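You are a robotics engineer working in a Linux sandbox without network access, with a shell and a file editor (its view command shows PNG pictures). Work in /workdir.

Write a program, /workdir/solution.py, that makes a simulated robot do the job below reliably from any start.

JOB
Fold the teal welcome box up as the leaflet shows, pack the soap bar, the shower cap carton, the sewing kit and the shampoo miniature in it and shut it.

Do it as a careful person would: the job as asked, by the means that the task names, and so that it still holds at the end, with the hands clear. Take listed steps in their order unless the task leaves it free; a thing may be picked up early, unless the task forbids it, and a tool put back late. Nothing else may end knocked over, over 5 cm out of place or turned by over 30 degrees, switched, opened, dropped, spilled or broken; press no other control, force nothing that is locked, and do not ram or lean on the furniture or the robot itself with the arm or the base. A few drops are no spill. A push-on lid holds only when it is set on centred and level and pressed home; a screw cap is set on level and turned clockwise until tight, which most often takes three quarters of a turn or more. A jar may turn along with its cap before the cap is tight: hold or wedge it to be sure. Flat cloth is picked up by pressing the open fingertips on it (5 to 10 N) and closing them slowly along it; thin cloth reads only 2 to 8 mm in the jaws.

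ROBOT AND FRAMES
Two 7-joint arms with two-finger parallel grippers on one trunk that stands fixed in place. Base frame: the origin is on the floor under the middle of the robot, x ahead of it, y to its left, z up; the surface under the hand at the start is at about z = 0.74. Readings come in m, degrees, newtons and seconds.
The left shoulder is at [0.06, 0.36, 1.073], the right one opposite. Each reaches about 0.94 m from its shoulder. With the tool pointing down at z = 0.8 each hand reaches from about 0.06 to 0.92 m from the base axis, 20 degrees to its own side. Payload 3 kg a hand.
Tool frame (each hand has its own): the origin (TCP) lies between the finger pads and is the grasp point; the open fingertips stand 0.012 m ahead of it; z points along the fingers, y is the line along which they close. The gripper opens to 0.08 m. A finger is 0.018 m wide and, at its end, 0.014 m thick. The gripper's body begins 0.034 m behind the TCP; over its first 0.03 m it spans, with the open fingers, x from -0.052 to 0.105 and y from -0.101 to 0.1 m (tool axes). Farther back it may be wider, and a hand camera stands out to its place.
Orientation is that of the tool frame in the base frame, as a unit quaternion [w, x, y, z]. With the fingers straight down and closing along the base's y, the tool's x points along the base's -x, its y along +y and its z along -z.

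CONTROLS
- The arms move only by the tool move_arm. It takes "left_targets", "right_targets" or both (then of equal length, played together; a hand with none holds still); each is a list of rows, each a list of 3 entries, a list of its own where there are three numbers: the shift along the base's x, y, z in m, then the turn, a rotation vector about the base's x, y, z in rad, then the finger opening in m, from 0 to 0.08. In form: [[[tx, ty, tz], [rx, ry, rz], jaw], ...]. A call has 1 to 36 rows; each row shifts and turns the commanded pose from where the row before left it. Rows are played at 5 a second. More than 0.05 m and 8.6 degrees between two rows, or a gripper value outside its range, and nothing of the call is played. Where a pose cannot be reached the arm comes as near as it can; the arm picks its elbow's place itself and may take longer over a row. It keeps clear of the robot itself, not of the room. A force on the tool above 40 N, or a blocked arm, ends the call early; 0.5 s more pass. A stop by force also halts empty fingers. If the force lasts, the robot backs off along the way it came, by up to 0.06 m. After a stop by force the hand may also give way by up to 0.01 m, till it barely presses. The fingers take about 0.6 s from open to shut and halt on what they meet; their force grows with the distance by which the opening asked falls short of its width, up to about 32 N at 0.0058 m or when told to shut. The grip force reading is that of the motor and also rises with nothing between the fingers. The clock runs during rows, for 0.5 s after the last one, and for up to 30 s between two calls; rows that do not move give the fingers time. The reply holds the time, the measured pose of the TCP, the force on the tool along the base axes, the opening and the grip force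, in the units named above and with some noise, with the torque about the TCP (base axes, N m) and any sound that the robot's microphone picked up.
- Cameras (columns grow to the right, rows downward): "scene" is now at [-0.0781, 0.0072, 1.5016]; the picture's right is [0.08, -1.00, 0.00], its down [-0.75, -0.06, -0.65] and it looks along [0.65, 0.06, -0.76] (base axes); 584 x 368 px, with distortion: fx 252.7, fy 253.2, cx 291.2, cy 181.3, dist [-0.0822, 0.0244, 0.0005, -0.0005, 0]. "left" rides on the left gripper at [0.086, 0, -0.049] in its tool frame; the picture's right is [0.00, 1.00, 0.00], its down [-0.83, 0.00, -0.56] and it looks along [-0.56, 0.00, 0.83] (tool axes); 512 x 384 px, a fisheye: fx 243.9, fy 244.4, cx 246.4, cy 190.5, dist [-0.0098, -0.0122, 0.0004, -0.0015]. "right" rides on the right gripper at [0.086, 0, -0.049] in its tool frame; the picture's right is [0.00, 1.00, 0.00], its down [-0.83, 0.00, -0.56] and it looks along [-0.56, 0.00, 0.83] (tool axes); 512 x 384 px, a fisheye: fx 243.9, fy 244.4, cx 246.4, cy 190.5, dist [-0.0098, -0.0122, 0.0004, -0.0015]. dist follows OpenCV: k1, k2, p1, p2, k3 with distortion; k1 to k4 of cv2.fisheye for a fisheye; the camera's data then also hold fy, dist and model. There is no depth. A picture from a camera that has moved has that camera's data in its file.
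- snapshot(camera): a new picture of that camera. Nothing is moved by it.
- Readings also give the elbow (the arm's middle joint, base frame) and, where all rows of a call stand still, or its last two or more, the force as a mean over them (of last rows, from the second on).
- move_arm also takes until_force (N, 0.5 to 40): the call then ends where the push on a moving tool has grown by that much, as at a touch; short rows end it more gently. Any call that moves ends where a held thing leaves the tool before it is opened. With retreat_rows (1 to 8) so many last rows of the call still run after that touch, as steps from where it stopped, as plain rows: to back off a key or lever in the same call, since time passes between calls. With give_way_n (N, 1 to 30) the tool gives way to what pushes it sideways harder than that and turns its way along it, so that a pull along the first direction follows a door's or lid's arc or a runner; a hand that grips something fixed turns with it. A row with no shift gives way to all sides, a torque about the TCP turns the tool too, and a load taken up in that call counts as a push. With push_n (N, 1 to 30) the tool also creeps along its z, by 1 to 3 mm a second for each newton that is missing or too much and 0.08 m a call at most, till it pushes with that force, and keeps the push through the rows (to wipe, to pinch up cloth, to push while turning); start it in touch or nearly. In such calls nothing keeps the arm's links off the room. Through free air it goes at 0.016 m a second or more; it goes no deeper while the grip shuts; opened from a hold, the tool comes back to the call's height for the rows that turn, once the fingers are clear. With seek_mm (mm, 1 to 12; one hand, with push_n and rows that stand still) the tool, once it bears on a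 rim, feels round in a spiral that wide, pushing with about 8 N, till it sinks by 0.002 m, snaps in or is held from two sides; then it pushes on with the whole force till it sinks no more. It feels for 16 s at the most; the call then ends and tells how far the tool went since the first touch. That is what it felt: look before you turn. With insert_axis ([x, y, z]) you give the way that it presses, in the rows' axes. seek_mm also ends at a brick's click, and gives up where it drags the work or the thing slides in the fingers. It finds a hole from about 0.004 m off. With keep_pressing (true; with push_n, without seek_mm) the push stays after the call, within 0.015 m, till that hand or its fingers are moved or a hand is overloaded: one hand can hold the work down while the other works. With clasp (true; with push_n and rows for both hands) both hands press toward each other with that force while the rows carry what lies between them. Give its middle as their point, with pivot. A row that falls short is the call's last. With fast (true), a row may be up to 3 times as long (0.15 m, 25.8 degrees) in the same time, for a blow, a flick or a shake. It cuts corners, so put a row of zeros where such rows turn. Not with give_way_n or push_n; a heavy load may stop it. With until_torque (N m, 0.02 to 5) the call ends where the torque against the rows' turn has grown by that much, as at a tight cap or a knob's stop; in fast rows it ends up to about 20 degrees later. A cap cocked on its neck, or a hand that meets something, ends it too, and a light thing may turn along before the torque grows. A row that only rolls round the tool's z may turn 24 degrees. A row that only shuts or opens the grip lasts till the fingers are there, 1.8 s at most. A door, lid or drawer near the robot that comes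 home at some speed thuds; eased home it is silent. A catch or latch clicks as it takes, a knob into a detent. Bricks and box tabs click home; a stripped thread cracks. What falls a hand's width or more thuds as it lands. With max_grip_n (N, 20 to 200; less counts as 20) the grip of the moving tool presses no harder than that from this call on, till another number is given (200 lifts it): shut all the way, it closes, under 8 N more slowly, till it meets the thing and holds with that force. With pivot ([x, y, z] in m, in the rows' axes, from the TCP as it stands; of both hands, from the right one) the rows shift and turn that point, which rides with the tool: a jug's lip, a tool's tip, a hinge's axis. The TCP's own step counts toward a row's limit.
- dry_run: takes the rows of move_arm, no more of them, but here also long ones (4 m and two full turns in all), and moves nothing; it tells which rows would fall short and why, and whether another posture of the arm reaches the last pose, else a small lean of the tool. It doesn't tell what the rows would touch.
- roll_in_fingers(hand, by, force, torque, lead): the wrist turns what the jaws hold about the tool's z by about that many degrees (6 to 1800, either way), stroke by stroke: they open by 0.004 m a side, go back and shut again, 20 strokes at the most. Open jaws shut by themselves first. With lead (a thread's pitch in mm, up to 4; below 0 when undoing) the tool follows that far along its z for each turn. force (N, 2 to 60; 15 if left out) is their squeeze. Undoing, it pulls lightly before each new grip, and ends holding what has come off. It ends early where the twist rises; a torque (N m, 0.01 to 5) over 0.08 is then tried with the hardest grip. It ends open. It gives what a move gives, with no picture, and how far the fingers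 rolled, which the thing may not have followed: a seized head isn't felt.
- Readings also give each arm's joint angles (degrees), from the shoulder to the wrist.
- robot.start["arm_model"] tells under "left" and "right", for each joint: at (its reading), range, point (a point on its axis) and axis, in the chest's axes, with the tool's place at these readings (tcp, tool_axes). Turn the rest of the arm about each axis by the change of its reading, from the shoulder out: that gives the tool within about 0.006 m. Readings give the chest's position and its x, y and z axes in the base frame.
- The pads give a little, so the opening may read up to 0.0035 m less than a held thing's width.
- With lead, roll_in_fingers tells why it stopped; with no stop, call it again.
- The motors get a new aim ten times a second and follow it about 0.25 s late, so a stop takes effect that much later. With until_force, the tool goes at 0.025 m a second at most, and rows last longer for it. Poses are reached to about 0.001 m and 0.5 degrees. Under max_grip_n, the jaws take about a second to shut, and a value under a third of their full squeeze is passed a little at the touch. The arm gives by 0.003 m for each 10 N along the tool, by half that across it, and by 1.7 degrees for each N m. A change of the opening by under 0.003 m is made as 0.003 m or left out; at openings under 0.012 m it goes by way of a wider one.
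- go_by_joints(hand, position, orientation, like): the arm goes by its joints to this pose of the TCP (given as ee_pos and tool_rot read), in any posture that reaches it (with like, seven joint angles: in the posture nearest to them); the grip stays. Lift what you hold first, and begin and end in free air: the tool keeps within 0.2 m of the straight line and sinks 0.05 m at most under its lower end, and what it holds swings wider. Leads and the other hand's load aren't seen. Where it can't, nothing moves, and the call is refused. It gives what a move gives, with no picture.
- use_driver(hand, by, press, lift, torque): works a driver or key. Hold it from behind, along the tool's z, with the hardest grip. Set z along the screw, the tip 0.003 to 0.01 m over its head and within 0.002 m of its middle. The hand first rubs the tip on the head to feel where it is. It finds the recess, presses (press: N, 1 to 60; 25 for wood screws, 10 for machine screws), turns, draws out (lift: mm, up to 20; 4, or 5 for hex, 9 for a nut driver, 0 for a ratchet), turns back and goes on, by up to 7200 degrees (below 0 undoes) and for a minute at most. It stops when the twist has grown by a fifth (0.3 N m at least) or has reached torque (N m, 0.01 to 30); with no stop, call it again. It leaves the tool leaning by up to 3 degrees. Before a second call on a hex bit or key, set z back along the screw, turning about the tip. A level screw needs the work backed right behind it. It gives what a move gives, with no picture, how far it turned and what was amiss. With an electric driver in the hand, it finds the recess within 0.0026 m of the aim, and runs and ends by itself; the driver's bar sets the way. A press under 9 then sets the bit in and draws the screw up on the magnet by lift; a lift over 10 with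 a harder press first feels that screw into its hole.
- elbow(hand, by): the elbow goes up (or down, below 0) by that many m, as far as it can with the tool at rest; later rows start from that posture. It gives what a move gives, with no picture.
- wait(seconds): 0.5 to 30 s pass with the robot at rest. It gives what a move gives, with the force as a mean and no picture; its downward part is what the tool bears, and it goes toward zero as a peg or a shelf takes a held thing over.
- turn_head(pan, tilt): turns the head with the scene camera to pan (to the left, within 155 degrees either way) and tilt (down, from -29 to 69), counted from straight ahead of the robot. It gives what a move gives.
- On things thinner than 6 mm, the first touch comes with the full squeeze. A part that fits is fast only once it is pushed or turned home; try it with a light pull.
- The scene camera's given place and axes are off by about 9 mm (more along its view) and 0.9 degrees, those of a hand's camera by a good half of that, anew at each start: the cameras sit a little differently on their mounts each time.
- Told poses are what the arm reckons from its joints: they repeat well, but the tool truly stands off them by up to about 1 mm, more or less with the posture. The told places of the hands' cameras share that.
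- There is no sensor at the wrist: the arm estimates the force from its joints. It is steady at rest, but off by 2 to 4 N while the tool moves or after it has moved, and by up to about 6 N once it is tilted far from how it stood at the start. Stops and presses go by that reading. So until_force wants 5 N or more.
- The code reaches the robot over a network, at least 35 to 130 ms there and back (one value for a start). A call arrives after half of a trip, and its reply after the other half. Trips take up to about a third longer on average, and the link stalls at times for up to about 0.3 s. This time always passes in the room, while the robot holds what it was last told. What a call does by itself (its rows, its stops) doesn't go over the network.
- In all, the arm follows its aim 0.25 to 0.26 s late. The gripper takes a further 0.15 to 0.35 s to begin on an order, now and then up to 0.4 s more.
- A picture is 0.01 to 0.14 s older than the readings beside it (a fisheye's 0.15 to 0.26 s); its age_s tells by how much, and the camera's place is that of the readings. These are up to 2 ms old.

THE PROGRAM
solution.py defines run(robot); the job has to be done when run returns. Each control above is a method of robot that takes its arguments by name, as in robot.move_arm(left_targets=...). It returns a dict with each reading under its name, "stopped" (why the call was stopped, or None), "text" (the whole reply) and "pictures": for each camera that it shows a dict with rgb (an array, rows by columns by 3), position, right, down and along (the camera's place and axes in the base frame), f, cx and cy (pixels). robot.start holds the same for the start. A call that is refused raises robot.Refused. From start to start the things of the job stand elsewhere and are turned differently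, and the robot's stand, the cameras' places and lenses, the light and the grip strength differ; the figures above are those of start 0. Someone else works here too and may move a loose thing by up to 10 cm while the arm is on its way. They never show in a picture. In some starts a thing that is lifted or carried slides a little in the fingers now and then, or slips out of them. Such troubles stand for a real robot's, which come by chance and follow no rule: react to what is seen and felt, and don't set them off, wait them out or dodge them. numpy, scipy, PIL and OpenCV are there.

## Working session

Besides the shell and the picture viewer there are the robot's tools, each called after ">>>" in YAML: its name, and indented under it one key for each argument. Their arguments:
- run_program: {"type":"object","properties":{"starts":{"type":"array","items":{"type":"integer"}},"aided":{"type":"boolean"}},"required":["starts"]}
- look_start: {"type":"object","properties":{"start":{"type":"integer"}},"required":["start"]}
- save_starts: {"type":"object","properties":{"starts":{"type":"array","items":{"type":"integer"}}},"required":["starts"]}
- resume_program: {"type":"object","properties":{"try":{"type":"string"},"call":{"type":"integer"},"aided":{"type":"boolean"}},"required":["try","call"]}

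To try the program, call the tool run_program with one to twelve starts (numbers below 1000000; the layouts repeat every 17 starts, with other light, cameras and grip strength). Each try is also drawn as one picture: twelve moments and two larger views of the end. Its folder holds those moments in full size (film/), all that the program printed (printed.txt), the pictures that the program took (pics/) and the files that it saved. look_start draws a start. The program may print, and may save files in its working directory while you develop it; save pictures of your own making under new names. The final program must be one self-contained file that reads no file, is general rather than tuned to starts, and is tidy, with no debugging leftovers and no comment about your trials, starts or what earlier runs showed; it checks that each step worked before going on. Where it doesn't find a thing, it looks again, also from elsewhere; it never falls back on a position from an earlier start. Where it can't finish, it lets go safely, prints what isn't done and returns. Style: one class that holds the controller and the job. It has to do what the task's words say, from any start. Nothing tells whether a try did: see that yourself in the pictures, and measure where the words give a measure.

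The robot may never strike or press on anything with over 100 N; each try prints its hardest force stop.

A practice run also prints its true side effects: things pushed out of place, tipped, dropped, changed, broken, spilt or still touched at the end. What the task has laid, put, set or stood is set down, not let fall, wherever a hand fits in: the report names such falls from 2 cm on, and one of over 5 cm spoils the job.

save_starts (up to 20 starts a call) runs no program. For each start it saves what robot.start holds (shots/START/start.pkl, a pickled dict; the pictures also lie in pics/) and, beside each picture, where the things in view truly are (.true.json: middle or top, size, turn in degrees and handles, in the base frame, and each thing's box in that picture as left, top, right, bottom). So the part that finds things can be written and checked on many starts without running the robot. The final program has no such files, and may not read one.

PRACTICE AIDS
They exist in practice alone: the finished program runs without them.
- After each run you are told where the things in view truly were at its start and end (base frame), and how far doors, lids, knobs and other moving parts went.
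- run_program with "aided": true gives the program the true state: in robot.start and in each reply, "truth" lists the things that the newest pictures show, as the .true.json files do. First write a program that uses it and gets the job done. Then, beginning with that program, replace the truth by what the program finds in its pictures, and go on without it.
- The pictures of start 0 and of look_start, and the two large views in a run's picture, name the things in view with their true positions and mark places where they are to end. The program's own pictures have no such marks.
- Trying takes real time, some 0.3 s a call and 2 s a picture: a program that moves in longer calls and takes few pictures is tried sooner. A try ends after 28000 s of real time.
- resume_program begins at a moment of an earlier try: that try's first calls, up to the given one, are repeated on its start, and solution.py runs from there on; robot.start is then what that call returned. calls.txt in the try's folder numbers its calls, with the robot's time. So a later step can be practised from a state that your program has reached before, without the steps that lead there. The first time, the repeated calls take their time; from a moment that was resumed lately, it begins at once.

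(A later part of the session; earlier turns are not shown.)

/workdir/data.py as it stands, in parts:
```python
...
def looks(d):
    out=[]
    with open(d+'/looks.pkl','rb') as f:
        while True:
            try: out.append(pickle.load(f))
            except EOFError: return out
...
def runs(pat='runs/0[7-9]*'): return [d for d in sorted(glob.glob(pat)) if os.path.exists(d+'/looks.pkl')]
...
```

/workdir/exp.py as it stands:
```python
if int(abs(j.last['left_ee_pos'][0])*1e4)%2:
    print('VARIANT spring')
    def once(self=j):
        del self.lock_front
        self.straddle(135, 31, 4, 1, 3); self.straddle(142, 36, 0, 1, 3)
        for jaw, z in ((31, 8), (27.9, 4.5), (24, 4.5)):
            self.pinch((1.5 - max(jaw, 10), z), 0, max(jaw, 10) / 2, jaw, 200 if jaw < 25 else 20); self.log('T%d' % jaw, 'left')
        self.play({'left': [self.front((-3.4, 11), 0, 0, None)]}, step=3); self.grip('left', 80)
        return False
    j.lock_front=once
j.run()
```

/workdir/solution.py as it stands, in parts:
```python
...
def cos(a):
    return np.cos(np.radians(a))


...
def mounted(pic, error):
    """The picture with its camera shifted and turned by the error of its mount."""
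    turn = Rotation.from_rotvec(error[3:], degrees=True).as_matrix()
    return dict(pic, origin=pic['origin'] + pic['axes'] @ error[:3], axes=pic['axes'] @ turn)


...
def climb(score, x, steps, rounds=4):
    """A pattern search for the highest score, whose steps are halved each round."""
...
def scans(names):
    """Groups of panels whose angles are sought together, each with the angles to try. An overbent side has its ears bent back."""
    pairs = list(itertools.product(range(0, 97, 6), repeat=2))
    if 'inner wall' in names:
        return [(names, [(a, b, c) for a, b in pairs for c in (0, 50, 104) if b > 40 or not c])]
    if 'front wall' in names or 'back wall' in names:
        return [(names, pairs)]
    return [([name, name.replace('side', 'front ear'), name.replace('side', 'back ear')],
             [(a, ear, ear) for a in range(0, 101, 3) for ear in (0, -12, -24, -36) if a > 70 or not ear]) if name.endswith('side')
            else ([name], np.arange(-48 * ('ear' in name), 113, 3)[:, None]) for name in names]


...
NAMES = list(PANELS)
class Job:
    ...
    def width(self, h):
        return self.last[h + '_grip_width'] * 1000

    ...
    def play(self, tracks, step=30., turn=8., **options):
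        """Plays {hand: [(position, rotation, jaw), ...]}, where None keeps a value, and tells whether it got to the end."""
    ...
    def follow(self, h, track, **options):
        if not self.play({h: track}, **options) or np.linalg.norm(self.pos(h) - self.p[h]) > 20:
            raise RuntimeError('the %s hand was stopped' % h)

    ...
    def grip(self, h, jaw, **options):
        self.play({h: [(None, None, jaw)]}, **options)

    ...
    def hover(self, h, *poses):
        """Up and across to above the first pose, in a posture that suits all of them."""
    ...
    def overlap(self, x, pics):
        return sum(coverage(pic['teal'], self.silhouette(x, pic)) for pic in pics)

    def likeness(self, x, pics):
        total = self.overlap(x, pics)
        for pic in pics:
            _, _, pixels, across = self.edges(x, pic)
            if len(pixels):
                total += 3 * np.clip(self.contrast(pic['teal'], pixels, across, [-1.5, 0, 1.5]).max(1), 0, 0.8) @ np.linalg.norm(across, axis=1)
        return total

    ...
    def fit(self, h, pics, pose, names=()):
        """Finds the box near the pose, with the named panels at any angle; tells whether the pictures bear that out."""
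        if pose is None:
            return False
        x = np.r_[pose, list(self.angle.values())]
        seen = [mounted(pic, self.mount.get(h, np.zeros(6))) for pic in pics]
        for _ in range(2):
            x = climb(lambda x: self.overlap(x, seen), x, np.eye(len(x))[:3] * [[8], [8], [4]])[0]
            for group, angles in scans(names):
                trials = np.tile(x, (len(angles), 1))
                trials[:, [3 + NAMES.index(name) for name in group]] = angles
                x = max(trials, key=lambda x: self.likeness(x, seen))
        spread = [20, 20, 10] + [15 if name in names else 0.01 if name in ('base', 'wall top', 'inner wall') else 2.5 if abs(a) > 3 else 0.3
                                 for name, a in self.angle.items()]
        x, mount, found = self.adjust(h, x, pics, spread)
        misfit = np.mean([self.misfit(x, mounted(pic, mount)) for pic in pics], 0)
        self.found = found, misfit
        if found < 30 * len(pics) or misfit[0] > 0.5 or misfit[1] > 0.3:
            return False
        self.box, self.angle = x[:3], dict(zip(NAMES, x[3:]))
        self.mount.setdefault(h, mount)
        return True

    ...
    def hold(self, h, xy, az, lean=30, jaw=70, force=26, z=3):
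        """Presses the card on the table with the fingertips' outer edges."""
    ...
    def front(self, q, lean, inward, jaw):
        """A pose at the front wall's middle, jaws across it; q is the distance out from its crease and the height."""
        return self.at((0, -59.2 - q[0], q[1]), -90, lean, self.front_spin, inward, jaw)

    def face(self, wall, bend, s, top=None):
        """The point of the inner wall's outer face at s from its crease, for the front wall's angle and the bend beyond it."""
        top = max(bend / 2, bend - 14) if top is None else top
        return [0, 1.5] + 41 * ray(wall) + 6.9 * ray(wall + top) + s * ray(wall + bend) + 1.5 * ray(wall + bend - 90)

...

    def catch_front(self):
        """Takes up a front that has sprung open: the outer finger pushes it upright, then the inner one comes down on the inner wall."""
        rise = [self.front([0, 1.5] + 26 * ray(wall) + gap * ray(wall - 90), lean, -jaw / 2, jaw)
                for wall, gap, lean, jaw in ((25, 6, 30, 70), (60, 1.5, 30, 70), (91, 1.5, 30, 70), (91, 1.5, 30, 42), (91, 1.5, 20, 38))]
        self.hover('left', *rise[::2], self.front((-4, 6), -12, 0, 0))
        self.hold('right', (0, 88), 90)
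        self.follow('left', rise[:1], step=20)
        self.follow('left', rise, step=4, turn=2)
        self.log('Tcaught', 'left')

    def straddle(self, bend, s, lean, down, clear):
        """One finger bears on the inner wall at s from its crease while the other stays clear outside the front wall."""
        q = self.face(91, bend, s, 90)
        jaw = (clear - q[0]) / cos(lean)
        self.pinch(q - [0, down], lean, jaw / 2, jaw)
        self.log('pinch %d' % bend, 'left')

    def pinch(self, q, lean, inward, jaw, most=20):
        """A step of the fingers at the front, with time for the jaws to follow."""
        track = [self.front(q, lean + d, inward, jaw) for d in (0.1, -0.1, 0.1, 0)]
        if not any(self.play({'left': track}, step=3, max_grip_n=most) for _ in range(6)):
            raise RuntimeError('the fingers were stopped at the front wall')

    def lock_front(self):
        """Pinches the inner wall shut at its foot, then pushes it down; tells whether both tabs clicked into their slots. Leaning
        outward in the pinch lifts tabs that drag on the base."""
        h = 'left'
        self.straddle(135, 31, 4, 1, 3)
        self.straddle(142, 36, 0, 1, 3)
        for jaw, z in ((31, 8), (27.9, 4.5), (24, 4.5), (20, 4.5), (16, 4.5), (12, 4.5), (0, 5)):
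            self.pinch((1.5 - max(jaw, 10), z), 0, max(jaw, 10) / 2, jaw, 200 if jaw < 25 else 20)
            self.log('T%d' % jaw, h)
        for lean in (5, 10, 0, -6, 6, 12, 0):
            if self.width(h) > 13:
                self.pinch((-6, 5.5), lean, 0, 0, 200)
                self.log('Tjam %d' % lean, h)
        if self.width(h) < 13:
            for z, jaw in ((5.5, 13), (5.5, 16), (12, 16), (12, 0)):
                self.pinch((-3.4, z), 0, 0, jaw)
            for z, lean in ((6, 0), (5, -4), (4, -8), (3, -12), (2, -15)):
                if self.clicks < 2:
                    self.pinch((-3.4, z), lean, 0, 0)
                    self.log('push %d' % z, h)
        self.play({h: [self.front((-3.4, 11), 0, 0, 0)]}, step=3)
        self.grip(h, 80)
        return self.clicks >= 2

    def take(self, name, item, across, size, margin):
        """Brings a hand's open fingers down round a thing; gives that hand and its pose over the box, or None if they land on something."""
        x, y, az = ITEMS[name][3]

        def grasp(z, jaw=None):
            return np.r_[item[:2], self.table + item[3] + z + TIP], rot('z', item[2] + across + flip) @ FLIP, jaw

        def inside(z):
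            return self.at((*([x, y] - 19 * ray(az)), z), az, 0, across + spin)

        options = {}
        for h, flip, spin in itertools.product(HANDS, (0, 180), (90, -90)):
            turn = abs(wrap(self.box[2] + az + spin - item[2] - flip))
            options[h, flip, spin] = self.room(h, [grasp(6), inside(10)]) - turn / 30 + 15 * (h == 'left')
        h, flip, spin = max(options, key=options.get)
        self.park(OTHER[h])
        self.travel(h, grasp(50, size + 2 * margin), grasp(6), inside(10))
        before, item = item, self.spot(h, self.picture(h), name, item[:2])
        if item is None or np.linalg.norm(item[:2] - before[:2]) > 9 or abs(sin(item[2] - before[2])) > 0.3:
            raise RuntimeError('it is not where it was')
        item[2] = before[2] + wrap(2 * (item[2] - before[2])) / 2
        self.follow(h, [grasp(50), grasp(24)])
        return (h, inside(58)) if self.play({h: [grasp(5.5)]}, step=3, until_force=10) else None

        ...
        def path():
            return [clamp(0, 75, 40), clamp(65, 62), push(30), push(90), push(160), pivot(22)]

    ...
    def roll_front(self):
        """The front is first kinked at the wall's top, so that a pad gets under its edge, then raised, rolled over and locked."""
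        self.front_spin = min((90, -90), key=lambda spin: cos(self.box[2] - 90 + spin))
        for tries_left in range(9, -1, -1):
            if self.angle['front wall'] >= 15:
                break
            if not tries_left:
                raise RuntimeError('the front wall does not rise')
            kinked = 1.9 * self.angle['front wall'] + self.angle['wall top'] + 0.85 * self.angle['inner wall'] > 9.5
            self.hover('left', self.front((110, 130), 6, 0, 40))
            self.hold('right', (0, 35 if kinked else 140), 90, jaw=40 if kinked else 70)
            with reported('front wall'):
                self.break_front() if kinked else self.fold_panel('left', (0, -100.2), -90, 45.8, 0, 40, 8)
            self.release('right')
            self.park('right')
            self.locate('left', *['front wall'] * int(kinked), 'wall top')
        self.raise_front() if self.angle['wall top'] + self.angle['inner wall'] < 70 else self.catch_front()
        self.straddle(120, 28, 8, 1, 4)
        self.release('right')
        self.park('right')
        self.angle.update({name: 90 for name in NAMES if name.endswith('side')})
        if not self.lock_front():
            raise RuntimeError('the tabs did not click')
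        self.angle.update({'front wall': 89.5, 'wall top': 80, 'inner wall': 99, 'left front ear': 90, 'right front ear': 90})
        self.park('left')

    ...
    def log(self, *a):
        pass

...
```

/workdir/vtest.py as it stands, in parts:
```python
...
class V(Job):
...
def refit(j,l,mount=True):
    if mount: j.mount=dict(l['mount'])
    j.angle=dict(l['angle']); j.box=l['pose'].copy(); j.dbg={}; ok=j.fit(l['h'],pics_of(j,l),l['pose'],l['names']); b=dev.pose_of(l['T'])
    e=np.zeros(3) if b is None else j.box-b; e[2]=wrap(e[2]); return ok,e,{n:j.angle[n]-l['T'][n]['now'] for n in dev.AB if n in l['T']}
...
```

```bash
cd /workdir; f() { sed -E 's/ l 2 ok [0-9]+ [0-9]+\/[0-9]+//; s/ \(left hand\)//; s/; the commanded.*//; s/\(the readings.*//; s/ +/ /g' | cut -c1-130; }; for s in 51 53 56; do echo "## $s"; sed -n '/T24/,$p' runs/082_start$s/log.txt | grep -vE "pinch (86|92|105|135)|flat L|==|Runtime" | head -14 | f; done; for s in 54 58 59 60 62; do echo "## $s"; sed -n '/T24/,$p' runs/082_start$s/log.txt | grep -E " L[0-9]|Tcaught" | head -2 | f; done;  echo; for s in 51 53 54 56 58 59 60 62; do sed -n '/== roll/,/ up L/p' runs/082_start$s/log.txt | grep -oE "(FW|WT|IW)=[-0-9]+/[-0-9?]+|stopped in row|slipped" | tr '\n' ' '; echo; done
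```

```text
## 51
#379 T24 L [ 0. -48.4 4.4] F[3 1 0] w24.3 g7 | WT=96 IW=61
 ! #380 stopped in row 4: the held thing left the tool
Trouble while trying to roll the front wall over: the tabs did not click.
#395 L17 524,-204,200 [ 5.9 -16. 0. ] FW=33/51 WT=43/58 IW=3/32 <<<
#408 up L [ -0. -47.9 58.4] F[ 1 -1 0] w13.4 g0 | lfe=88 rfe=88 FW=63 WT=68 IW=34
 ! #413 stopped in row 4: the force on the tool passed its limit at 44 N 
 ! #414 stopped in row 8: the force on the tool passed its limit at 44 N 
 ! #415 stopped in row 9: the force on the tool passed its limit at 42 N 
 ! #416 stopped in row 9: the force on the tool passed its limit at 44 N 
 ! #417 stopped in row 9: the force on the tool passed its limit at 41 N 
 ! #418 stopped in row 9: the force on the tool passed its limit at 42 N 
Trouble while trying to roll the front wall over: the fingers were stopped at the front wall.
 ! #420 left hand out of reach, approached as far as the arm can: row 2 (row 2: the arm would meet the other arm; shor
#434 L18 527,-199,199 [ 3.2 -8.9 0.1] rfe=96/88 FW=42/51 WT=43/58 IW=1/32 <<<
## 53
#509 T24 L [ -0.1 -48.7 4.8] F[ 2 -1 1] w24.0 g2 | WT=81 IW=78
Trouble while trying to roll the front wall over: the tabs did not click.
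#525 L22 541,-191,200 [ 1.4 -7.3 -0.2] FW=40/50 WT=49/58 IW=-4/44 <<<
#538 up L [ 0.5 -47.3 58.6] F[ 0 -2 2] w13.4 g0 | lfe=87 FW=52 WT=61 IW=45
 ! #543 stopped in row 4: the force on the tool passed its limit at 44 N 
 ! #544 stopped in row 8: the force on the tool passed its limit at 41 N 
 ! #545 stopped in row 8: the force on the tool passed its limit at 44 N 
 ! #546 stopped in row 8: the force on the tool passed its limit at 42 N 
 ! #547 stopped in row 8: the force on the tool passed its limit at 42 N 
 ! #548 stopped in row 9: the force on the tool passed its limit at 41 N 
Trouble while trying to roll the front wall over: the fingers were stopped at the front wall.
 ! #550 left hand out of reach, approached as far as the arm can: row 2 (row 2: the arm would meet the other arm; shor
#564 L23 543,-190,199 [-0.9 -1.7 -0.4] FW=48/48 WT=45/58 IW=58/44 <<<
#577 Tcaught L [ 0.6 -43.2 34.6] F[ 0 -2 2] w38.4 g0 | LS=84 RS=85 FW=8 WT=94 IW=58
## 56
#374 T24 L [ 0.2 -48.6 5.3] F[ 1 -1 3] w25.4 g2 | IW=58
Trouble while trying to roll the front wall over: the tabs did not click.
#390 L16 538,-207,-159 [ 5. -10.1 0.4] FW=39/51 WT=42/58 IW=2/30 <<<
#403 up L [ 0.3 -47. 58.3] F[ 1 -1 1] w13.6 g1 | lfe=88 rfe=88 FW=62 WT=68 IW=33
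 ! #408 stopped in row 4: the force on the tool passed its limit at 44 N 
 ! #409 stopped in row 8: the force on the tool passed its limit at 44 N 
 ! #410 stopped in row 8: the force on the tool passed its limit at 41 N 
 ! #411 stopped in row 9: the force on the tool passed its limit at 42 N 
 ! #412 stopped in row 9: the force on the tool passed its limit at 42 N 
 ! #413 stopped in row 10: the force on the tool passed its limit at 41 N 
Trouble while trying to roll the front wall over: the fingers were stopped at the front wall.
 ! #415 left hand out of reach, approached as far as the arm can: row 2 (row 2: the arm would meet the other arm; shor
#429 L17 538,-201,-160 [ 1.8 -2.1 0.1] rfe=99/88 FW=49/51 WT=50/58 IW=41/30 <<<
 ! #440 stopped in row 5: the force on the tool passed its limit at 40 N 
## 54
#449 L18 499,-198,199 [ 8.7 -22.2 -0.7] FW=24/51 WT=48/58 IW=0/30 <<<
#488 L19 497,-190,199 [ 4. -13.7 -0.6] FW=36/51 WT=48/58 IW=-1/30 <<<
## 58
#408 L17 555,-213,201 [ 7. -17.3 0.5] FW=33/50 WT=43/58 IW=2/30 <<<
#456 L18 562,-216,200 [ 4.8 -12.1 0.4] FW=36/50 WT=42/58 IW=6/30 <<<
## 59
#463 L19 543,-199,200 [ 7. -16.7 0.2] FW=29/52 WT=45/58 IW=4/31 <<<
#503 L20 544,-196,200 [ 4. -11.4 0.1] rfe=96/87 FW=35/52 WT=47/58 IW=3/31 <<<
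## 60
#455 L19 550,-208,201 [ 11.9 -24.8 1. ] FW=21/51 WT=46/58 IW=3/41 <<<
#522 L20 530,-155,200 [ 0.4 -1.2 0.7] rfe=98/89 FW=39/40 WT=66/56 IW=-2/39 <<<
## 62
#443 L18 539,-185,201 [ 0.6 -2.4 0.3] FW=47/52 WT=48/58 IW=-6/42 <<<
#493 L19 546,-194,200 [ 0.4 -1.6 0.2] FW=42/42 WT=48/58 IW=52/42 <<<

WT=9/4 IW=0/8 FW=31/31 WT=14/6 IW=0/10 
WT=7/8 WT=13/14 FW=29/28 WT=15/16 
WT=7/8 WT=14/15 FW=29/29 WT=17/17 
WT=10/8 FW=32/31 WT=11/10 
WT=10/8 FW=31/30 WT=12/10 
WT=5/8 WT=12/15 FW=29/28 WT=15/17 
WT=10/7 FW=31/30 WT=14/9 IW=0/8 
WT=9/8 WT=17/12 IW=-0/7 FW=27/29 WT=24/14 IW=-0/9 
```

```bash
cd /workdir; cat > /tmp/ed.py <<'E'
s=open('/workdir/solution.py').read()
def rep(a,b):
    global s
    assert s.count(a)==1,(s.count(a),a)
    s=s.replace(a,b)
def between(a,b,new):
    global s
    i=s.index(a); k=s.index(b,i); s=s[:i]+new+s[k:]
def save(): open('/workdir/solution.py','w').write(s)
E
python - <<'E'
exec(open('/tmp/ed.py').read())
rep("[(a, b, c) for a, b in pairs for c in (0, 50, 104) if b > 40 or not c])]","[(a, b, c) for a, b in pairs for c in ((20, 40, 60) if b > 45 else (0,))] + [(90, 76, 104)])]")
between("        x = np.r_[pose, list(self.angle.values())]\n        seen =","        spread = [20, 20, 10]",'''        seen = [mounted(pic, self.mount.get(h, np.zeros(6))) for pic in pics]

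        def slid(x):
            return climb(lambda x: self.overlap(x, seen), x, np.eye(len(x))[:3] * [[8], [8], [4]])[0]

        def folded(x):
            for group, angles in scans(names):
                trials = np.tile(x, (len(angles), 1))
                trials[:, [3 + NAMES.index(name) for name in group]] = angles
                x = max(trials, key=lambda x: self.likeness(x, seen))
            return x

        x = np.r_[pose, list(self.angle.values())]
        x = folded(slid(max(folded(slid(x)), folded(x), key=lambda x: self.likeness(slid(x), seen))))
''')
between("    def catch_front(self)","    def straddle",'''    def catch_front(self):
        """Takes up a front that has sprung open: the outer finger pushes it upright, then the inner one comes down on the inner wall."""
        wall = min(self.angle['front wall'], 60)
        reach = max(self.face(wall, self.angle['wall top'], 0, self.angle['wall top'])[0], 41 * cos(wall) + 2)
        rise = [self.front(q, 30, -40, 80) for q in ((reach + 10, 12), (reach - 15, 12), (14, 22), (1, 27))]
        rise += [self.front((1, 27), lean, -jaw / 2, jaw) for lean, jaw in ((30, 60), (31, 42), (20, 38))]
        self.hover('left', *rise[::3], self.front((-4, 6), -12, 0, 0))
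        self.hold('right', (0, 88), 90)
        self.follow('left', rise[:1], step=15)
        self.log('Tbeside', 'left')
        self.follow('left', rise[:4], step=4, turn=2)
        self.log('Tup', 'left')
        self.follow('left', rise[4:], step=2, turn=2)
        self.log('Tcaught', 'left')

''')
between("    def pinch(self, q","    def take",'''    def pinch(self, q, lean, inward, jaw, most=20):
        """A step of the fingers at the front, with time for the jaws to follow. Card that gives under the grip ends a call early."""
        track, blocked = [self.front(q, lean + d, inward, jaw) for d in (0.1, -0.1, 0.1, 0)], 0
        while not self.play({'left': track}, step=3, max_grip_n=most):
            blocked += 1 if 'held thing' in self.last['text'] else 4
            if blocked > 7:
                raise RuntimeError('the fingers were stopped at the front wall')

    def lock_front(self):
        """Pinches the inner wall shut at its foot, then pushes it down until both tabs click into their slots. Leaning outward in the
        pinch lifts tabs that drag on the base."""
        h = 'left'
        self.straddle(135, 31, 4, 1, 3)
        self.straddle(142, 36, 0, 1, 3)
        for jaw, z in ((31, 8), (27.9, 4.5), (24, 4.5), (20, 4.5), (16, 4.5), (12, 4.5), (0, 5)):
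            self.pinch((1.5 - max(jaw, 10), z), 0, max(jaw, 10) / 2, jaw, 200 if jaw < 25 else 20)
            self.log('T%d' % jaw, h)
        for lean in (5, 10, 0, -6, 6, 12, 0):
            if self.width(h) > 13:
                self.pinch((-6, 5.5), lean, 0, 0, 200)
                self.log('Tjam %d' % lean, h)
        for _ in range(3):
            if self.clicks < 2 and self.width(h) < 14:
                self.grip(h, 17)
                self.log('Topen', h)
                self.play({h: [self.front((-3.4, 13), 0, 0, None)]}, step=3)
                self.grip(h, 0, max_grip_n=20)
                self.log('Tregrip', h)
                for z, lean in ((7, 0), (6, -4), (5, -8), (4, -12)):
                    if self.clicks < 2:
                        self.pinch((-3.4, z), lean, 0, 0)
                        self.log('push %d' % z, h)
        self.play({h: [self.front((-3.4, 11), 0, 0, 0)]}, step=3)
        self.grip(h, 80)

''')
rep("""        if not self.lock_front():
            raise""","""        self.lock_front()
        if self.clicks < 2:
            raise""")
save()
E
cat > /tmp/sprung.py <<'E'
import sys; sys.path.insert(0,'/workdir')
from vtest import *
for d in data.runs(sys.argv[1]):
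    L=[l for l in data.looks(d) if l['kind']=='fit' and len(l['names'])==3][:1]; j=V(R)
    for l in L:
        t=time.time(); ok,e,err=refit(j,l); print(d[9:],ok,j.found[0],e,' '.join('%s=%.0f/%.0f'%(dev.AB[n],j.angle[n],l['T'][n]['now']) for n in l['names'] if n in l['T']),'%.0fs'%(time.time()-t))
E
python /tmp/sprung.py 'runs/082*'
```

```text
start51 True 532 [ 0.5 -1.9 -0.1] FW=49/51 WT=46/58 IW=47/32 11s
start53 True 607 [-0.5 -2.6 -0.4] FW=49/50 WT=46/58 IW=57/44 12s
start54 True 599 [-0.3 -0.8 -0.8] FW=50/51 WT=45/58 IW=47/30 12s
start56 True 626 [ 1.7 -2.   0.1] FW=50/51 WT=49/58 IW=41/30 11s
start57 True 576 [ 1.9 -1.2  0.7] FW=82/89 WT=79/78 IW=18/101 11s
start58 True 639 [ 1.  -2.7  0.2] FW=49/50 WT=48/58 IW=42/30 11s
start59 True 618 [-0.8 -1.9  0.5] FW=50/52 WT=45/58 IW=48/31 11s
start60 True 496 [ 1.5 -1.4  0.9] FW=50/51 WT=44/58 IW=55/41 11s
start62 True 518 [ 0.4 -2.6  0.4] FW=50/52 WT=48/58 IW=56/42 11s
```

```bash
cd /workdir; python - <<'E'
exec(open('/tmp/ed.py').read())
rep("((reach + 10, 12), (reach - 15, 12), (14, 22), (1, 27))]","((reach + 10, 12), (reach - 10, 12), (12, 18), (1, 27))]")
save()
E
sed -i 's/\*1e4)%2:/*1e4)%3==0:/' exp.py; python fake.py 5 2>&1| head -3 | cut -c1-200
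```

```text
5 The box is folded, packed and shut.
end #700 0.0 real 8
| . . . |LS . . |LS . . |LS . . |RS . . |RS . . |RS r-180/0/0 . | l-180/0/0 . . |lbe,rbe . . |lfe,rfe . . |WT . . |FW,WT . . | . . |lw r180/0/0 . |lw r180/0/0 . |rw . . |rw . . |FLAP . . |FLAP . . . .
```

>>> run_program:
  starts: [63,64,65,66,67,68,70,71,73,75,76,77]
  aided: true

```text
start 63: the program ran to its end; ended at 1583 s after 919 calls; force stops 1, the hardest at 40 N; side effects: none; picture: runs/083_start63/film.png
truly, at the start (base frame, m): teal welcome box middle [0.598, -0.271, 0.742], turned -42.0 degrees; soap bar middle [0.651, 0.206, 0.752], turned -94.0 degrees; teal welcome box inside top [0.599, -0.27, 0.743], turned -42.0 degrees; shower cap carton middle [0.639, 0.113, 0.752], turned -103.0 degrees; sewing kit middle [0.568, 0.216, 0.752], turned -101.0 degrees; shampoo miniature middle [0.555, 0.125, 0.752], turned -92.0 degrees; teal welcome box front wall middle [0.544, -0.33, 0.742], turned to -0.0 degrees (shut 90.0, open 0.0); teal welcome box wall top middle [0.528, -0.348, 0.742], turned to 0.0 degrees (shut 90.0, open 0.0); teal welcome box inner wall middle [0.512, -0.365, 0.742], turned to 0.0 degrees (shut 90.0, open 0.0); teal welcome box left front ear middle [0.456, -0.252, 0.742], turned to -0.0 degrees (shut 90.0, open 0.0); teal welcome box left side middle [0.511, -0.192, 0.742], turned to 0.0 degrees (shut 90.0, open 0.0); teal welcome box right front ear middle [0.629, -0.41, 0.742], turned to -0.0 degrees (shut 90.0, open 0.0); teal welcome box back wall middle [0.651, -0.212, 0.741], turned to 0.0 degrees (shut 90.0, open 0.0); teal welcome box right side middle [0.684, -0.35, 0.742], turned to 0.0 degrees (shut 90.0, open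 0.0); teal welcome box left back ear middle [0.565, -0.134, 0.741], turned to 0.0 degrees (shut 90.0, open 0.0); teal welcome box right back ear middle [0.737, -0.292, 0.741], turned to 0.0 degrees (shut 90.0, open 0.0)
truly, at the end (base frame, m): teal welcome box middle [0.543, -0.154, 0.741], turned -163.0 degrees; teal welcome box inside top [0.544, -0.156, 0.743], turned -163.0 degrees; teal welcome box back wall middle [0.561, -0.211, 0.762], turned to 86.9 degrees (shut 90.0, open 0.0); teal welcome box right side middle [0.451, -0.183, 0.762], turned to 90.4 degrees (shut 90.0, open 0.0); teal welcome box lid middle [0.545, -0.161, 0.782], turned to 93.1 degrees (shut 90.0, open 0.0); amenity tray middle [0.603, 0.165, 0.745], turned -98.0 degrees
truly, parts that move: teal welcome box front wall turns from 90 (shut) to 0 (open) degrees: -0 at the start, -0 to 91 on the way, 89.3 at the end; teal welcome box wall top turns from 90 (shut) to 0 (open) degrees: 0 at the start, -0.2 to 98.2 on the way, 91.8 at the end; teal welcome box inner wall turns from 90 (shut) to 0 (open) degrees: 0 at the start, 0 to 110.1 on the way, 87.2 at the end; teal welcome box left front ear turns from 90 (shut) to 0 (open) degrees: -0 at the start, -65.6 to 145.1 on the way, 89.5 at the end; teal welcome box left side turns from 90 (shut) to 0 (open) degrees: 0 at the start, 0 to 156.4 on the way, 89.7 at the end; teal welcome box right front ear turns from 90 (shut) to 0 (open) degrees: -0 at the start, -62.3 to 146.7 on the way, 89.5 at the end; teal welcome box back wall turns from 90 (shut) to 0 (open) degrees: 0 at the start, -0.3 to 90.6 on the way, 86.9 at the end; teal welcome box right side turns from 90 (shut) to 0 (open) degrees: 0 at the start, 0 to 155.4 on the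 way, 90.4 at the end

start 64: the program ran to its end; ended at 1549 s after 887 calls; force stops 0; side effects: none; picture: runs/083_start64/film.png
truly, at the start (base frame, m): teal welcome box middle [0.553, -0.326, 0.741], turned -31.0 degrees; soap bar middle [0.668, 0.08, 0.752], turned -127.0 degrees; teal welcome box inside top [0.553, -0.325, 0.743], turned -31.0 degrees; shower cap carton middle [0.608, 0.008, 0.752], turned -136.0 degrees; sewing kit middle [0.604, 0.134, 0.752], turned -134.0 degrees; shampoo miniature middle [0.544, 0.064, 0.752], turned -125.0 degrees; amenity tray middle [0.606, 0.072, 0.745], turned -131.0 degrees; teal welcome box front wall middle [0.512, -0.395, 0.741], turned to -0.0 degrees (shut 90.0, open 0.0); teal welcome box wall top middle [0.5, -0.416, 0.741], turned to 0.0 degrees (shut 90.0, open 0.0); teal welcome box inner wall middle [0.488, -0.436, 0.741], turned to 0.0 degrees (shut 90.0, open 0.0); teal welcome box right front ear middle [0.612, -0.456, 0.741], turned to -0.0 degrees (shut 90.0, open 0.0); teal welcome box right side middle [0.653, -0.386, 0.741], turned to 0.0 degrees (shut 90.0, open 0.0); teal welcome box left front ear middle [0.41, -0.337, 0.741], turned to -0.0 degrees (shut 90.0, open 0.0); teal welcome box back wall middle [0.593, -0.258, 0.741], turned to -0.0 degrees (shut 90.0, open 0.0); teal welcome box left side middle [0.452, -0.267, 0.741], turned to 0.0 degrees (shut 90.0, open 0.0); teal welcome box right back ear middle [0.693, -0.318, 0.741], turned to 0.0 degrees (shut 90.0, open 0.0)
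truly, at the end (base frame, m): teal welcome box middle [0.514, -0.16, 0.741], turned -160.0 degrees; teal welcome box inside top [0.515, -0.162, 0.743], turned -160.0 degrees; teal welcome box back wall middle [0.535, -0.217, 0.762], turned to 86.9 degrees (shut 90.0, open 0.0); teal welcome box right side middle [0.424, -0.193, 0.762], turned to 90.4 degrees (shut 90.0, open 0.0); teal welcome box lid middle [0.517, -0.167, 0.783], turned to 92.8 degrees (shut 90.0, open 0.0)
truly, parts that move: teal welcome box front wall turns from 90 (shut) to 0 (open) degrees: -0 at the start, -0 to 91.1 on the way, 89.4 at the end; teal welcome box wall top turns from 90 (shut) to 0 (open) degrees: 0 at the start, -0.2 to 98.3 on the way, 83.2 at the end; teal welcome box inner wall turns from 90 (shut) to 0 (open) degrees: 0 at the start, 0 to 109.9 on the way, 97.1 at the end; teal welcome box right front ear turns from 90 (shut) to 0 (open) degrees: -0 at the start, -64.5 to 147.1 on the way, 89.5 at the end; teal welcome box right side turns from 90 (shut) to 0 (open) degrees: 0 at the start, 0 to 156.1 on the way, 90.4 at the end; teal welcome box left front ear turns from 90 (shut) to 0 (open) degrees: -0 at the start, -54.9 to 144.5 on the way, 89.5 at the end; teal welcome box back wall turns from 90 (shut) to 0 (open) degrees: -0 at the start, -0.4 to 90.6 on the way, 86.9 at the end; teal welcome box left side turns from 90 (shut) to 0 (open) degrees: 0 at the start, 0 to 153.3 on the way, 90 at the end

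start 65: the program ran to its end; ended at 1650 s after 957 calls; force stops 1, the hardest at 40 N; side effects: none; picture: runs/083_start65/film.png
truly, at the start (base frame, m): teal welcome box middle [0.523, -0.306, 0.741], turned -146.0 degrees; soap bar middle [0.597, 0.156, 0.752], turned -26.0 degrees; teal welcome box inside top [0.524, -0.307, 0.743], turned -146.0 degrees; shower cap carton middle [0.678, 0.109, 0.752], turned -35.0 degrees; sewing kit middle [0.555, 0.082, 0.752], turned -33.0 degrees; shampoo miniature middle [0.635, 0.036, 0.752], turned -24.0 degrees; amenity tray middle [0.616, 0.096, 0.745], turned -30.0 degrees; teal welcome box left side middle [0.62, -0.24, 0.741], turned to 0.0 degrees (shut 90.0, open 0.0); teal welcome box left front ear middle [0.574, -0.173, 0.741], turned to -0.0 degrees (shut 90.0, open 0.0); teal welcome box front wall middle [0.478, -0.24, 0.741], turned to -0.0 degrees (shut 90.0, open 0.0); teal welcome box left back ear middle [0.664, -0.305, 0.741], turned to 0.0 degrees (shut 90.0, open 0.0); teal welcome box wall top middle [0.465, -0.22, 0.741], turned to 0.0 degrees (shut 90.0, open 0.0); teal welcome box inner wall middle [0.452, -0.201, 0.741], turned to 0.0 degrees (shut 90.0, open 0.0); teal welcome box back wall middle [0.568, -0.372, 0.741], turned to -0.0 degrees (shut 90.0, open 0.0); teal welcome box left lid wing middle [0.7, -0.375, 0.741], turned to 0.0 degrees (shut 90.0, open 0.0); teal welcome box lid middle [0.61, -0.433, 0.741], turned to -0.0 degrees (shut 90.0, open 0.0)
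truly, at the end (base frame, m): teal welcome box middle [0.528, -0.166, 0.741], turned -162.0 degrees; teal welcome box inside top [0.528, -0.168, 0.743], turned -162.0 degrees; teal welcome box back wall middle [0.546, -0.223, 0.762], turned to 86.9 degrees (shut 90.0, open 0.0); teal welcome box right side middle [0.436, -0.195, 0.762], turned to 90.6 degrees (shut 90.0, open 0.0); teal welcome box lid middle [0.53, -0.173, 0.782], turned to 93.1 degrees (shut 90.0, open 0.0); teal welcome box wall top middle [0.511, -0.113, 0.782], turned to 91.0 degrees (shut 90.0, open 0.0); teal welcome box lid flap middle [0.513, -0.121, 0.766], turned to 86.2 degrees (shut 90.0, open 0.0)
truly, parts that move: teal welcome box left side turns from 90 (shut) to 0 (open) degrees: 0 at the start, 0 to 153.3 on the way, 90 at the end; teal welcome box left front ear turns from 90 (shut) to 0 (open) degrees: -0 at the start, -55.1 to 149.4 on the way, 89.5 at the end; teal welcome box front wall turns from 90 (shut) to 0 (open) degrees: -0 at the start, -0 to 91.1 on the way, 89.3 at the end; teal welcome box left back ear turns from 90 (shut) to 0 (open) degrees: 0 at the start, -55 to 141.4 on the way, 89.3 at the end; teal welcome box wall top turns from 90 (shut) to 0 (open) degrees: 0 at the start, -0.2 to 98.3 on the way, 91 at the end; teal welcome box inner wall turns from 90 (shut) to 0 (open) degrees: 0 at the start, 0 to 109.2 on the way, 88.1 at the end; teal welcome box back wall turns from 90 (shut) to 0 (open) degrees: -0 at the start, -0.3 to 90.6 on the way, 86.9 at the end; teal welcome box left lid wing turns from 90 (shut) to 0 (open) degrees: 0 at the start, 0 to 163.9 on the way, 96.6 at the end

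start 66: the program ran to its end; ended at 1446 s after 829 calls; force stops 0; side effects: none; picture: runs/083_start66/film.png
truly, at the start (base frame, m): teal welcome box middle [0.485, -0.092, 0.741], turned -88.0 degrees; soap bar middle [0.447, 0.3, 0.752], turned -28.0 degrees; teal welcome box inside top [0.486, -0.091, 0.743], turned -88.0 degrees; shower cap carton middle [0.528, 0.252, 0.752], turned -37.0 degrees; sewing kit middle [0.404, 0.228, 0.752], turned -35.0 degrees; shampoo miniature middle [0.482, 0.18, 0.752], turned -26.0 degrees; teal welcome box back wall middle [0.564, -0.089, 0.741], turned to -0.0 degrees (shut 90.0, open 0.0); teal welcome box right back ear middle [0.567, -0.206, 0.741], turned to 0.0 degrees (shut 90.0, open 0.0); amenity tray middle [0.465, 0.24, 0.745], turned -32.0 degrees; teal welcome box lid middle [0.639, -0.087, 0.741], turned to -0.0 degrees (shut 90.0, open 0.0); teal welcome box right side middle [0.488, -0.209, 0.741], turned to 0.0 degrees (shut 90.0, open 0.0); teal welcome box right lid wing middle [0.645, -0.193, 0.741], turned to 0.0 degrees (shut 90.0, open 0.0); teal welcome box left back ear middle [0.56, 0.028, 0.741], turned to 0.0 degrees (shut 90.0, open 0.0); teal welcome box front wall middle [0.405, -0.094, 0.741], turned to -0.0 degrees (shut 90.0, open 0.0); teal welcome box left side middle [0.481, 0.026, 0.741], turned to 0.0 degrees (shut 90.0, open 0.0); teal welcome box lid flap middle [0.709, -0.084, 0.741], turned to -0.0 degrees (shut 90.0, open 0.0)
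truly, at the end (base frame, m): teal welcome box middle [0.53, -0.184, 0.741], turned -159.0 degrees; teal welcome box inside top [0.531, -0.185, 0.743], turned -159.0 degrees; amenity tray middle [0.465, 0.24, 0.745], turned -32.0 degrees; teal welcome box back wall middle [0.552, -0.24, 0.762], turned to 86.9 degrees (shut 90.0, open 0.0); teal welcome box right side middle [0.441, -0.219, 0.762], turned to 90.5 degrees (shut 90.0, open 0.0); teal welcome box lid middle [0.533, -0.191, 0.783], turned to 92.7 degrees (shut 90.0, open 0.0); teal welcome box wall top middle [0.51, -0.132, 0.783], turned to 81.3 degrees (shut 90.0, open 0.0); teal welcome box lid flap middle [0.513, -0.139, 0.767], turned to 86.2 degrees (shut 90.0, open 0.0); plant bay light switch middle [0.86, -0.605, 1.084], turned to 18.0 degrees (shut 0.0, open 18.0); teal welcome box inner wall middle [0.511, -0.135, 0.763], turned to 98.0 degrees (shut 90.0, open 0.0); teal welcome box front wall middle [0.509, -0.129, 0.762], turned to 89.4 degrees (shut 90.0, open 0.0); teal welcome box left lid wing middle [0.616, -0.155, 0.768], turned to 96.1 degrees (shut 90.0, open 0.0)
truly, parts that move: teal welcome box back wall turns from 90 (shut) to 0 (open) degrees: -0 at the start, -0.3 to 90.6 on the way, 86.9 at the end; teal welcome box right back ear turns from 90 (shut) to 0 (open) degrees: 0 at the start, -64.8 to 144.8 on the way, 89.3 at the end; teal welcome box lid turns from 90 (shut) to 0 (open) degrees: -0 at the start, -0 to 92.7 on the way, 92.7 at the end; teal welcome box right side turns from 90 (shut) to 0 (open) degrees: 0 at the start, 0 to 156.2 on the way, 90.5 at the end; teal welcome box right lid wing turns from 90 (shut) to 0 (open) degrees: 0 at the start, 0 to 163.1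 on the way, 96.3 at the end; teal welcome box left back ear turns from 90 (shut) to 0 (open) degrees: 0 at the start, -52.7 to 146.1 on the way, 89.3 at the end; teal welcome box front wall turns from 90 (shut) to 0 (open) degrees: -0 at the start, -0 to 90.7 on the way, 89.4 at the end; teal welcome box left side turns from 90 (shut) to 0 (open) degrees: 0 at the start, 0 to 152.6 on the way, 90.4 at the end

start 67: the program ran to its end; ended at 1557 s after 825 calls; force stops 0; side effects: none; picture: runs/083_start67/film.png
truly, at the start (base frame, m): teal welcome box middle [0.417, -0.292, 0.741], turned -151.0 degrees; soap bar middle [0.509, 0.055, 0.752], turned 101.0 degrees; teal welcome box inside top [0.418, -0.293, 0.743], turned -151.0 degrees; shower cap carton middle [0.496, 0.148, 0.752], turned 92.0 degrees; sewing kit middle [0.592, 0.066, 0.752], turned 94.0 degrees; shampoo miniature middle [0.581, 0.157, 0.752], turned 103.0 degrees; teal welcome box left back ear middle [0.558, -0.304, 0.741], turned to 0.0 degrees (shut 90.0, open 0.0); teal welcome box left side middle [0.52, -0.235, 0.741], turned to 0.0 degrees (shut 90.0, open 0.0); teal welcome box left lid wing middle [0.587, -0.377, 0.741], turned to 0.0 degrees (shut 90.0, open 0.0); teal welcome box back wall middle [0.456, -0.362, 0.741], turned to -0.0 degrees (shut 90.0, open 0.0); teal welcome box lid middle [0.493, -0.427, 0.741], turned to -0.0 degrees (shut 90.0, open 0.0); teal welcome box left front ear middle [0.48, -0.164, 0.741], turned to -0.0 degrees (shut 90.0, open 0.0); teal welcome box lid flap middle [0.527, -0.488, 0.741], turned to -0.0 degrees (shut 90.0, open 0.0); teal welcome box front wall middle [0.378, -0.222, 0.741], turned to -0.0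 degrees (shut 90.0, open 0.0); teal welcome box wall top middle [0.367, -0.201, 0.741], turned to 0.0 degrees (shut 90.0, open 0.0); box leaflet middle [0.842, -0.21, 0.873], turned -101.0 degrees
truly, at the end (base frame, m): teal welcome box middle [0.508, -0.156, 0.741], turned -163.0 degrees; teal welcome box inside top [0.509, -0.158, 0.743], turned -163.0 degrees; teal welcome box back wall middle [0.525, -0.214, 0.762], turned to 86.9 degrees (shut 90.0, open 0.0); teal welcome box right lid wing middle [0.423, -0.186, 0.768], turned to 96.3 degrees (shut 90.0, open 0.0); teal welcome box right side middle [0.416, -0.183, 0.762], turned to 90.3 degrees (shut 90.0, open 0.0); teal welcome box lid middle [0.51, -0.163, 0.783], turned to 93.0 degrees (shut 90.0, open 0.0)
truly, parts that move: teal welcome box left back ear turns from 90 (shut) to 0 (open) degrees: 0 at the start, -60.6 to 142.7 on the way, 89.3 at the end; teal welcome box left side turns from 90 (shut) to 0 (open) degrees: 0 at the start, 0 to 154.9 on the way, 90.4 at the end; teal welcome box left lid wing turns from 90 (shut) to 0 (open) degrees: 0 at the start, 0 to 161 on the way, 95.1 at the end; teal welcome box back wall turns from 90 (shut) to 0 (open) degrees: -0 at the start, -0.1 to 90.6 on the way, 86.9 at the end; teal welcome box lid turns from 90 (shut) to 0 (open) degrees: -0 at the start, -0 to 93 on the way, 93 at the end; teal welcome box left front ear turns from 90 (shut) to 0 (open) degrees: -0 at the start, -60.6 to 147.4 on the way, 89.5 at the end; teal welcome box lid flap turns from 90 (shut) to 0 (open) degrees: -0 at the start, -0 to 100.6 on the way, 85.9 at the end; teal welcome box front wall turns from 90 (shut) to 0 (open) degrees: -0 at the start, -0 to 90.7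 on the way, 89.3 at the end

start 68: the program ran to its end; ended at 1557 s after 878 calls; force stops 0; side effects: none; picture: runs/083_start68/film.png
truly, at the start (base frame, m): teal welcome box middle [0.593, -0.138, 0.741], turned 149.0 degrees; soap bar middle [0.491, 0.291, 0.752], turned 42.0 degrees; teal welcome box inside top [0.592, -0.14, 0.743], turned 149.0 degrees; shower cap carton middle [0.565, 0.35, 0.752], turned 33.0 degrees; sewing kit middle [0.543, 0.226, 0.752], turned 35.0 degrees; shampoo miniature middle [0.616, 0.282, 0.752], turned 44.0 degrees; teal welcome box left side middle [0.693, -0.199, 0.741], turned to 0.0 degrees (shut 90.0, open 0.0); teal welcome box left front ear middle [0.735, -0.129, 0.741], turned to -0.0 degrees (shut 90.0, open 0.0); teal welcome box front wall middle [0.634, -0.07, 0.741], turned to -0.0 degrees (shut 90.0, open 0.0); teal welcome box wall top middle [0.646, -0.049, 0.741], turned to 0.0 degrees (shut 90.0, open 0.0); teal welcome box left back ear middle [0.652, -0.266, 0.741], turned to 0.0 degrees (shut 90.0, open 0.0); teal welcome box inner wall middle [0.658, -0.029, 0.741], turned to 0.0 degrees (shut 90.0, open 0.0); teal welcome box back wall middle [0.552, -0.207, 0.741], turned to -0.0 degrees (shut 90.0, open 0.0); amenity tray middle [0.554, 0.287, 0.745], turned 38.0 degrees; teal welcome box left lid wing middle [0.604, -0.328, 0.741], turned to 0.0 degrees (shut 90.0, open 0.0); teal welcome box lid middle [0.513, -0.27, 0.741], turned to -0.0 degrees (shut 90.0, open 0.0)
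truly, at the end (base frame, m): teal welcome box middle [0.518, -0.191, 0.741], turned -160.0 degrees; teal welcome box inside top [0.518, -0.193, 0.743], turned -160.0 degrees; amenity tray middle [0.554, 0.287, 0.745], turned 38.0 degrees; teal welcome box back wall middle [0.538, -0.248, 0.762], turned to 86.9 degrees (shut 90.0, open 0.0); teal welcome box right side middle [0.427, -0.224, 0.762], turned to 90.8 degrees (shut 90.0, open 0.0); teal welcome box lid middle [0.52, -0.198, 0.783], turned to 93.0 degrees (shut 90.0, open 0.0); teal welcome box wall top middle [0.499, -0.139, 0.783], turned to 85.8 degrees (shut 90.0, open 0.0); teal welcome box lid flap middle [0.501, -0.146, 0.766], turned to 84.7 degrees (shut 90.0, open 0.0); teal welcome box inner wall middle [0.5, -0.142, 0.763], turned to 94.8 degrees (shut 90.0, open 0.0); teal welcome box left lid wing middle [0.604, -0.165, 0.768], turned to 95.1 degrees (shut 90.0, open 0.0); teal welcome box front wall middle [0.498, -0.136, 0.762], turned to 89.4 degrees (shut 90.0, open 0.0); teal welcome box left side middle [0.608, -0.159, 0.762], turned to 90.5 degrees (shut 90.0, open 0.0)
truly, parts that move: teal welcome box left side turns from 90 (shut) to 0 (open) degrees: 0 at the start, 0 to 155.6 on the way, 90.5 at the end; teal welcome box left front ear turns from 90 (shut) to 0 (open) degrees: -0 at the start, -62.9 to 144.5 on the way, 89.5 at the end; teal welcome box front wall turns from 90 (shut) to 0 (open) degrees: -0 at the start, -0 to 90.9 on the way, 89.4 at the end; teal welcome box wall top turns from 90 (shut) to 0 (open) degrees: 0 at the start, -0.2 to 98.6 on the way, 85.8 at the end; teal welcome box left back ear turns from 90 (shut) to 0 (open) degrees: 0 at the start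, -62.8 to 143.4 on the way, 89.3 at the end; teal welcome box inner wall turns from 90 (shut) to 0 (open) degrees: 0 at the start, -1.2 to 110.1 on the way, 94.8 at the end; teal welcome box back wall turns from 90 (shut) to 0 (open) degrees: -0 at the start, -0.4 to 90.6 on the way, 86.9 at the end; teal welcome box left lid wing turns from 90 (shut) to 0 (open) degrees: 0 at the start, 0 to 161.4 on the way, 95.1 at the end

start 70: the program ran to its end; ended at 1514 s after 815 calls; force stops 1, the hardest at 40 N; side effects: none; picture: runs/083_start70/film.png
truly, at the start (base frame, m): teal welcome box middle [0.547, -0.031, 0.741], turned -132.0 degrees; soap bar middle [0.717, 0.282, 0.752], turned -128.0 degrees; teal welcome box inside top [0.548, -0.032, 0.743], turned -132.0 degrees; shower cap carton middle [0.654, 0.212, 0.752], turned -137.0 degrees; sewing kit middle [0.654, 0.338, 0.752], turned -135.0 degrees; shampoo miniature middle [0.592, 0.27, 0.752], turned -126.0 degrees; teal welcome box right side middle [0.468, -0.118, 0.741], turned to 0.0 degrees (shut 90.0, open 0.0); teal welcome box right front ear middle [0.408, -0.063, 0.741], turned to -0.0 degrees (shut 90.0, open 0.0); teal welcome box front wall middle [0.488, 0.022, 0.741], turned to -0.0 degrees (shut 90.0, open 0.0); teal welcome box right back ear middle [0.527, -0.171, 0.741], turned to 0.0 degrees (shut 90.0, open 0.0); teal welcome box wall top middle [0.47, 0.038, 0.741], turned to 0.0 degrees (shut 90.0, open 0.0); teal welcome box back wall middle [0.606, -0.085, 0.741], turned to -0.0 degrees (shut 90.0, open 0.0); teal welcome box inner wall middle [0.453, 0.054, 0.741], turned to 0.0 degrees (shut 90.0, open 0.0); teal welcome box right lid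 wing middle [0.591, -0.216, 0.741], turned to 0.0 degrees (shut 90.0, open 0.0); teal welcome box lid middle [0.661, -0.135, 0.741], turned to -0.0 degrees (shut 90.0, open 0.0); teal welcome box left side middle [0.626, 0.056, 0.741], turned to 0.0 degrees (shut 90.0, open 0.0)
truly, at the end (base frame, m): teal welcome box middle [0.532, -0.183, 0.741], turned -160.0 degrees; teal welcome box inside top [0.533, -0.184, 0.743], turned -160.0 degrees; teal welcome box back wall middle [0.553, -0.239, 0.762], turned to 86.9 degrees (shut 90.0, open 0.0); teal welcome box right side middle [0.442, -0.216, 0.762], turned to 90.6 degrees (shut 90.0, open 0.0); teal welcome box lid middle [0.535, -0.19, 0.782], turned to 93.1 degrees (shut 90.0, open 0.0); amenity tray middle [0.654, 0.276, 0.745], turned -132.0 degrees; teal welcome box wall top middle [0.513, -0.13, 0.782], turned to 90.9 degrees (shut 90.0, open 0.0); teal welcome box lid flap middle [0.516, -0.138, 0.766], turned to 86.1 degrees (shut 90.0, open 0.0); teal welcome box inner wall middle [0.514, -0.134, 0.762], turned to 88.1 degrees (shut 90.0, open 0.0); teal welcome box front wall middle [0.512, -0.127, 0.762], turned to 89.3 degrees (shut 90.0, open 0.0); teal welcome box left lid wing middle [0.619, -0.156, 0.768], turned to 95.3 degrees (shut 90.0, open 0.0)
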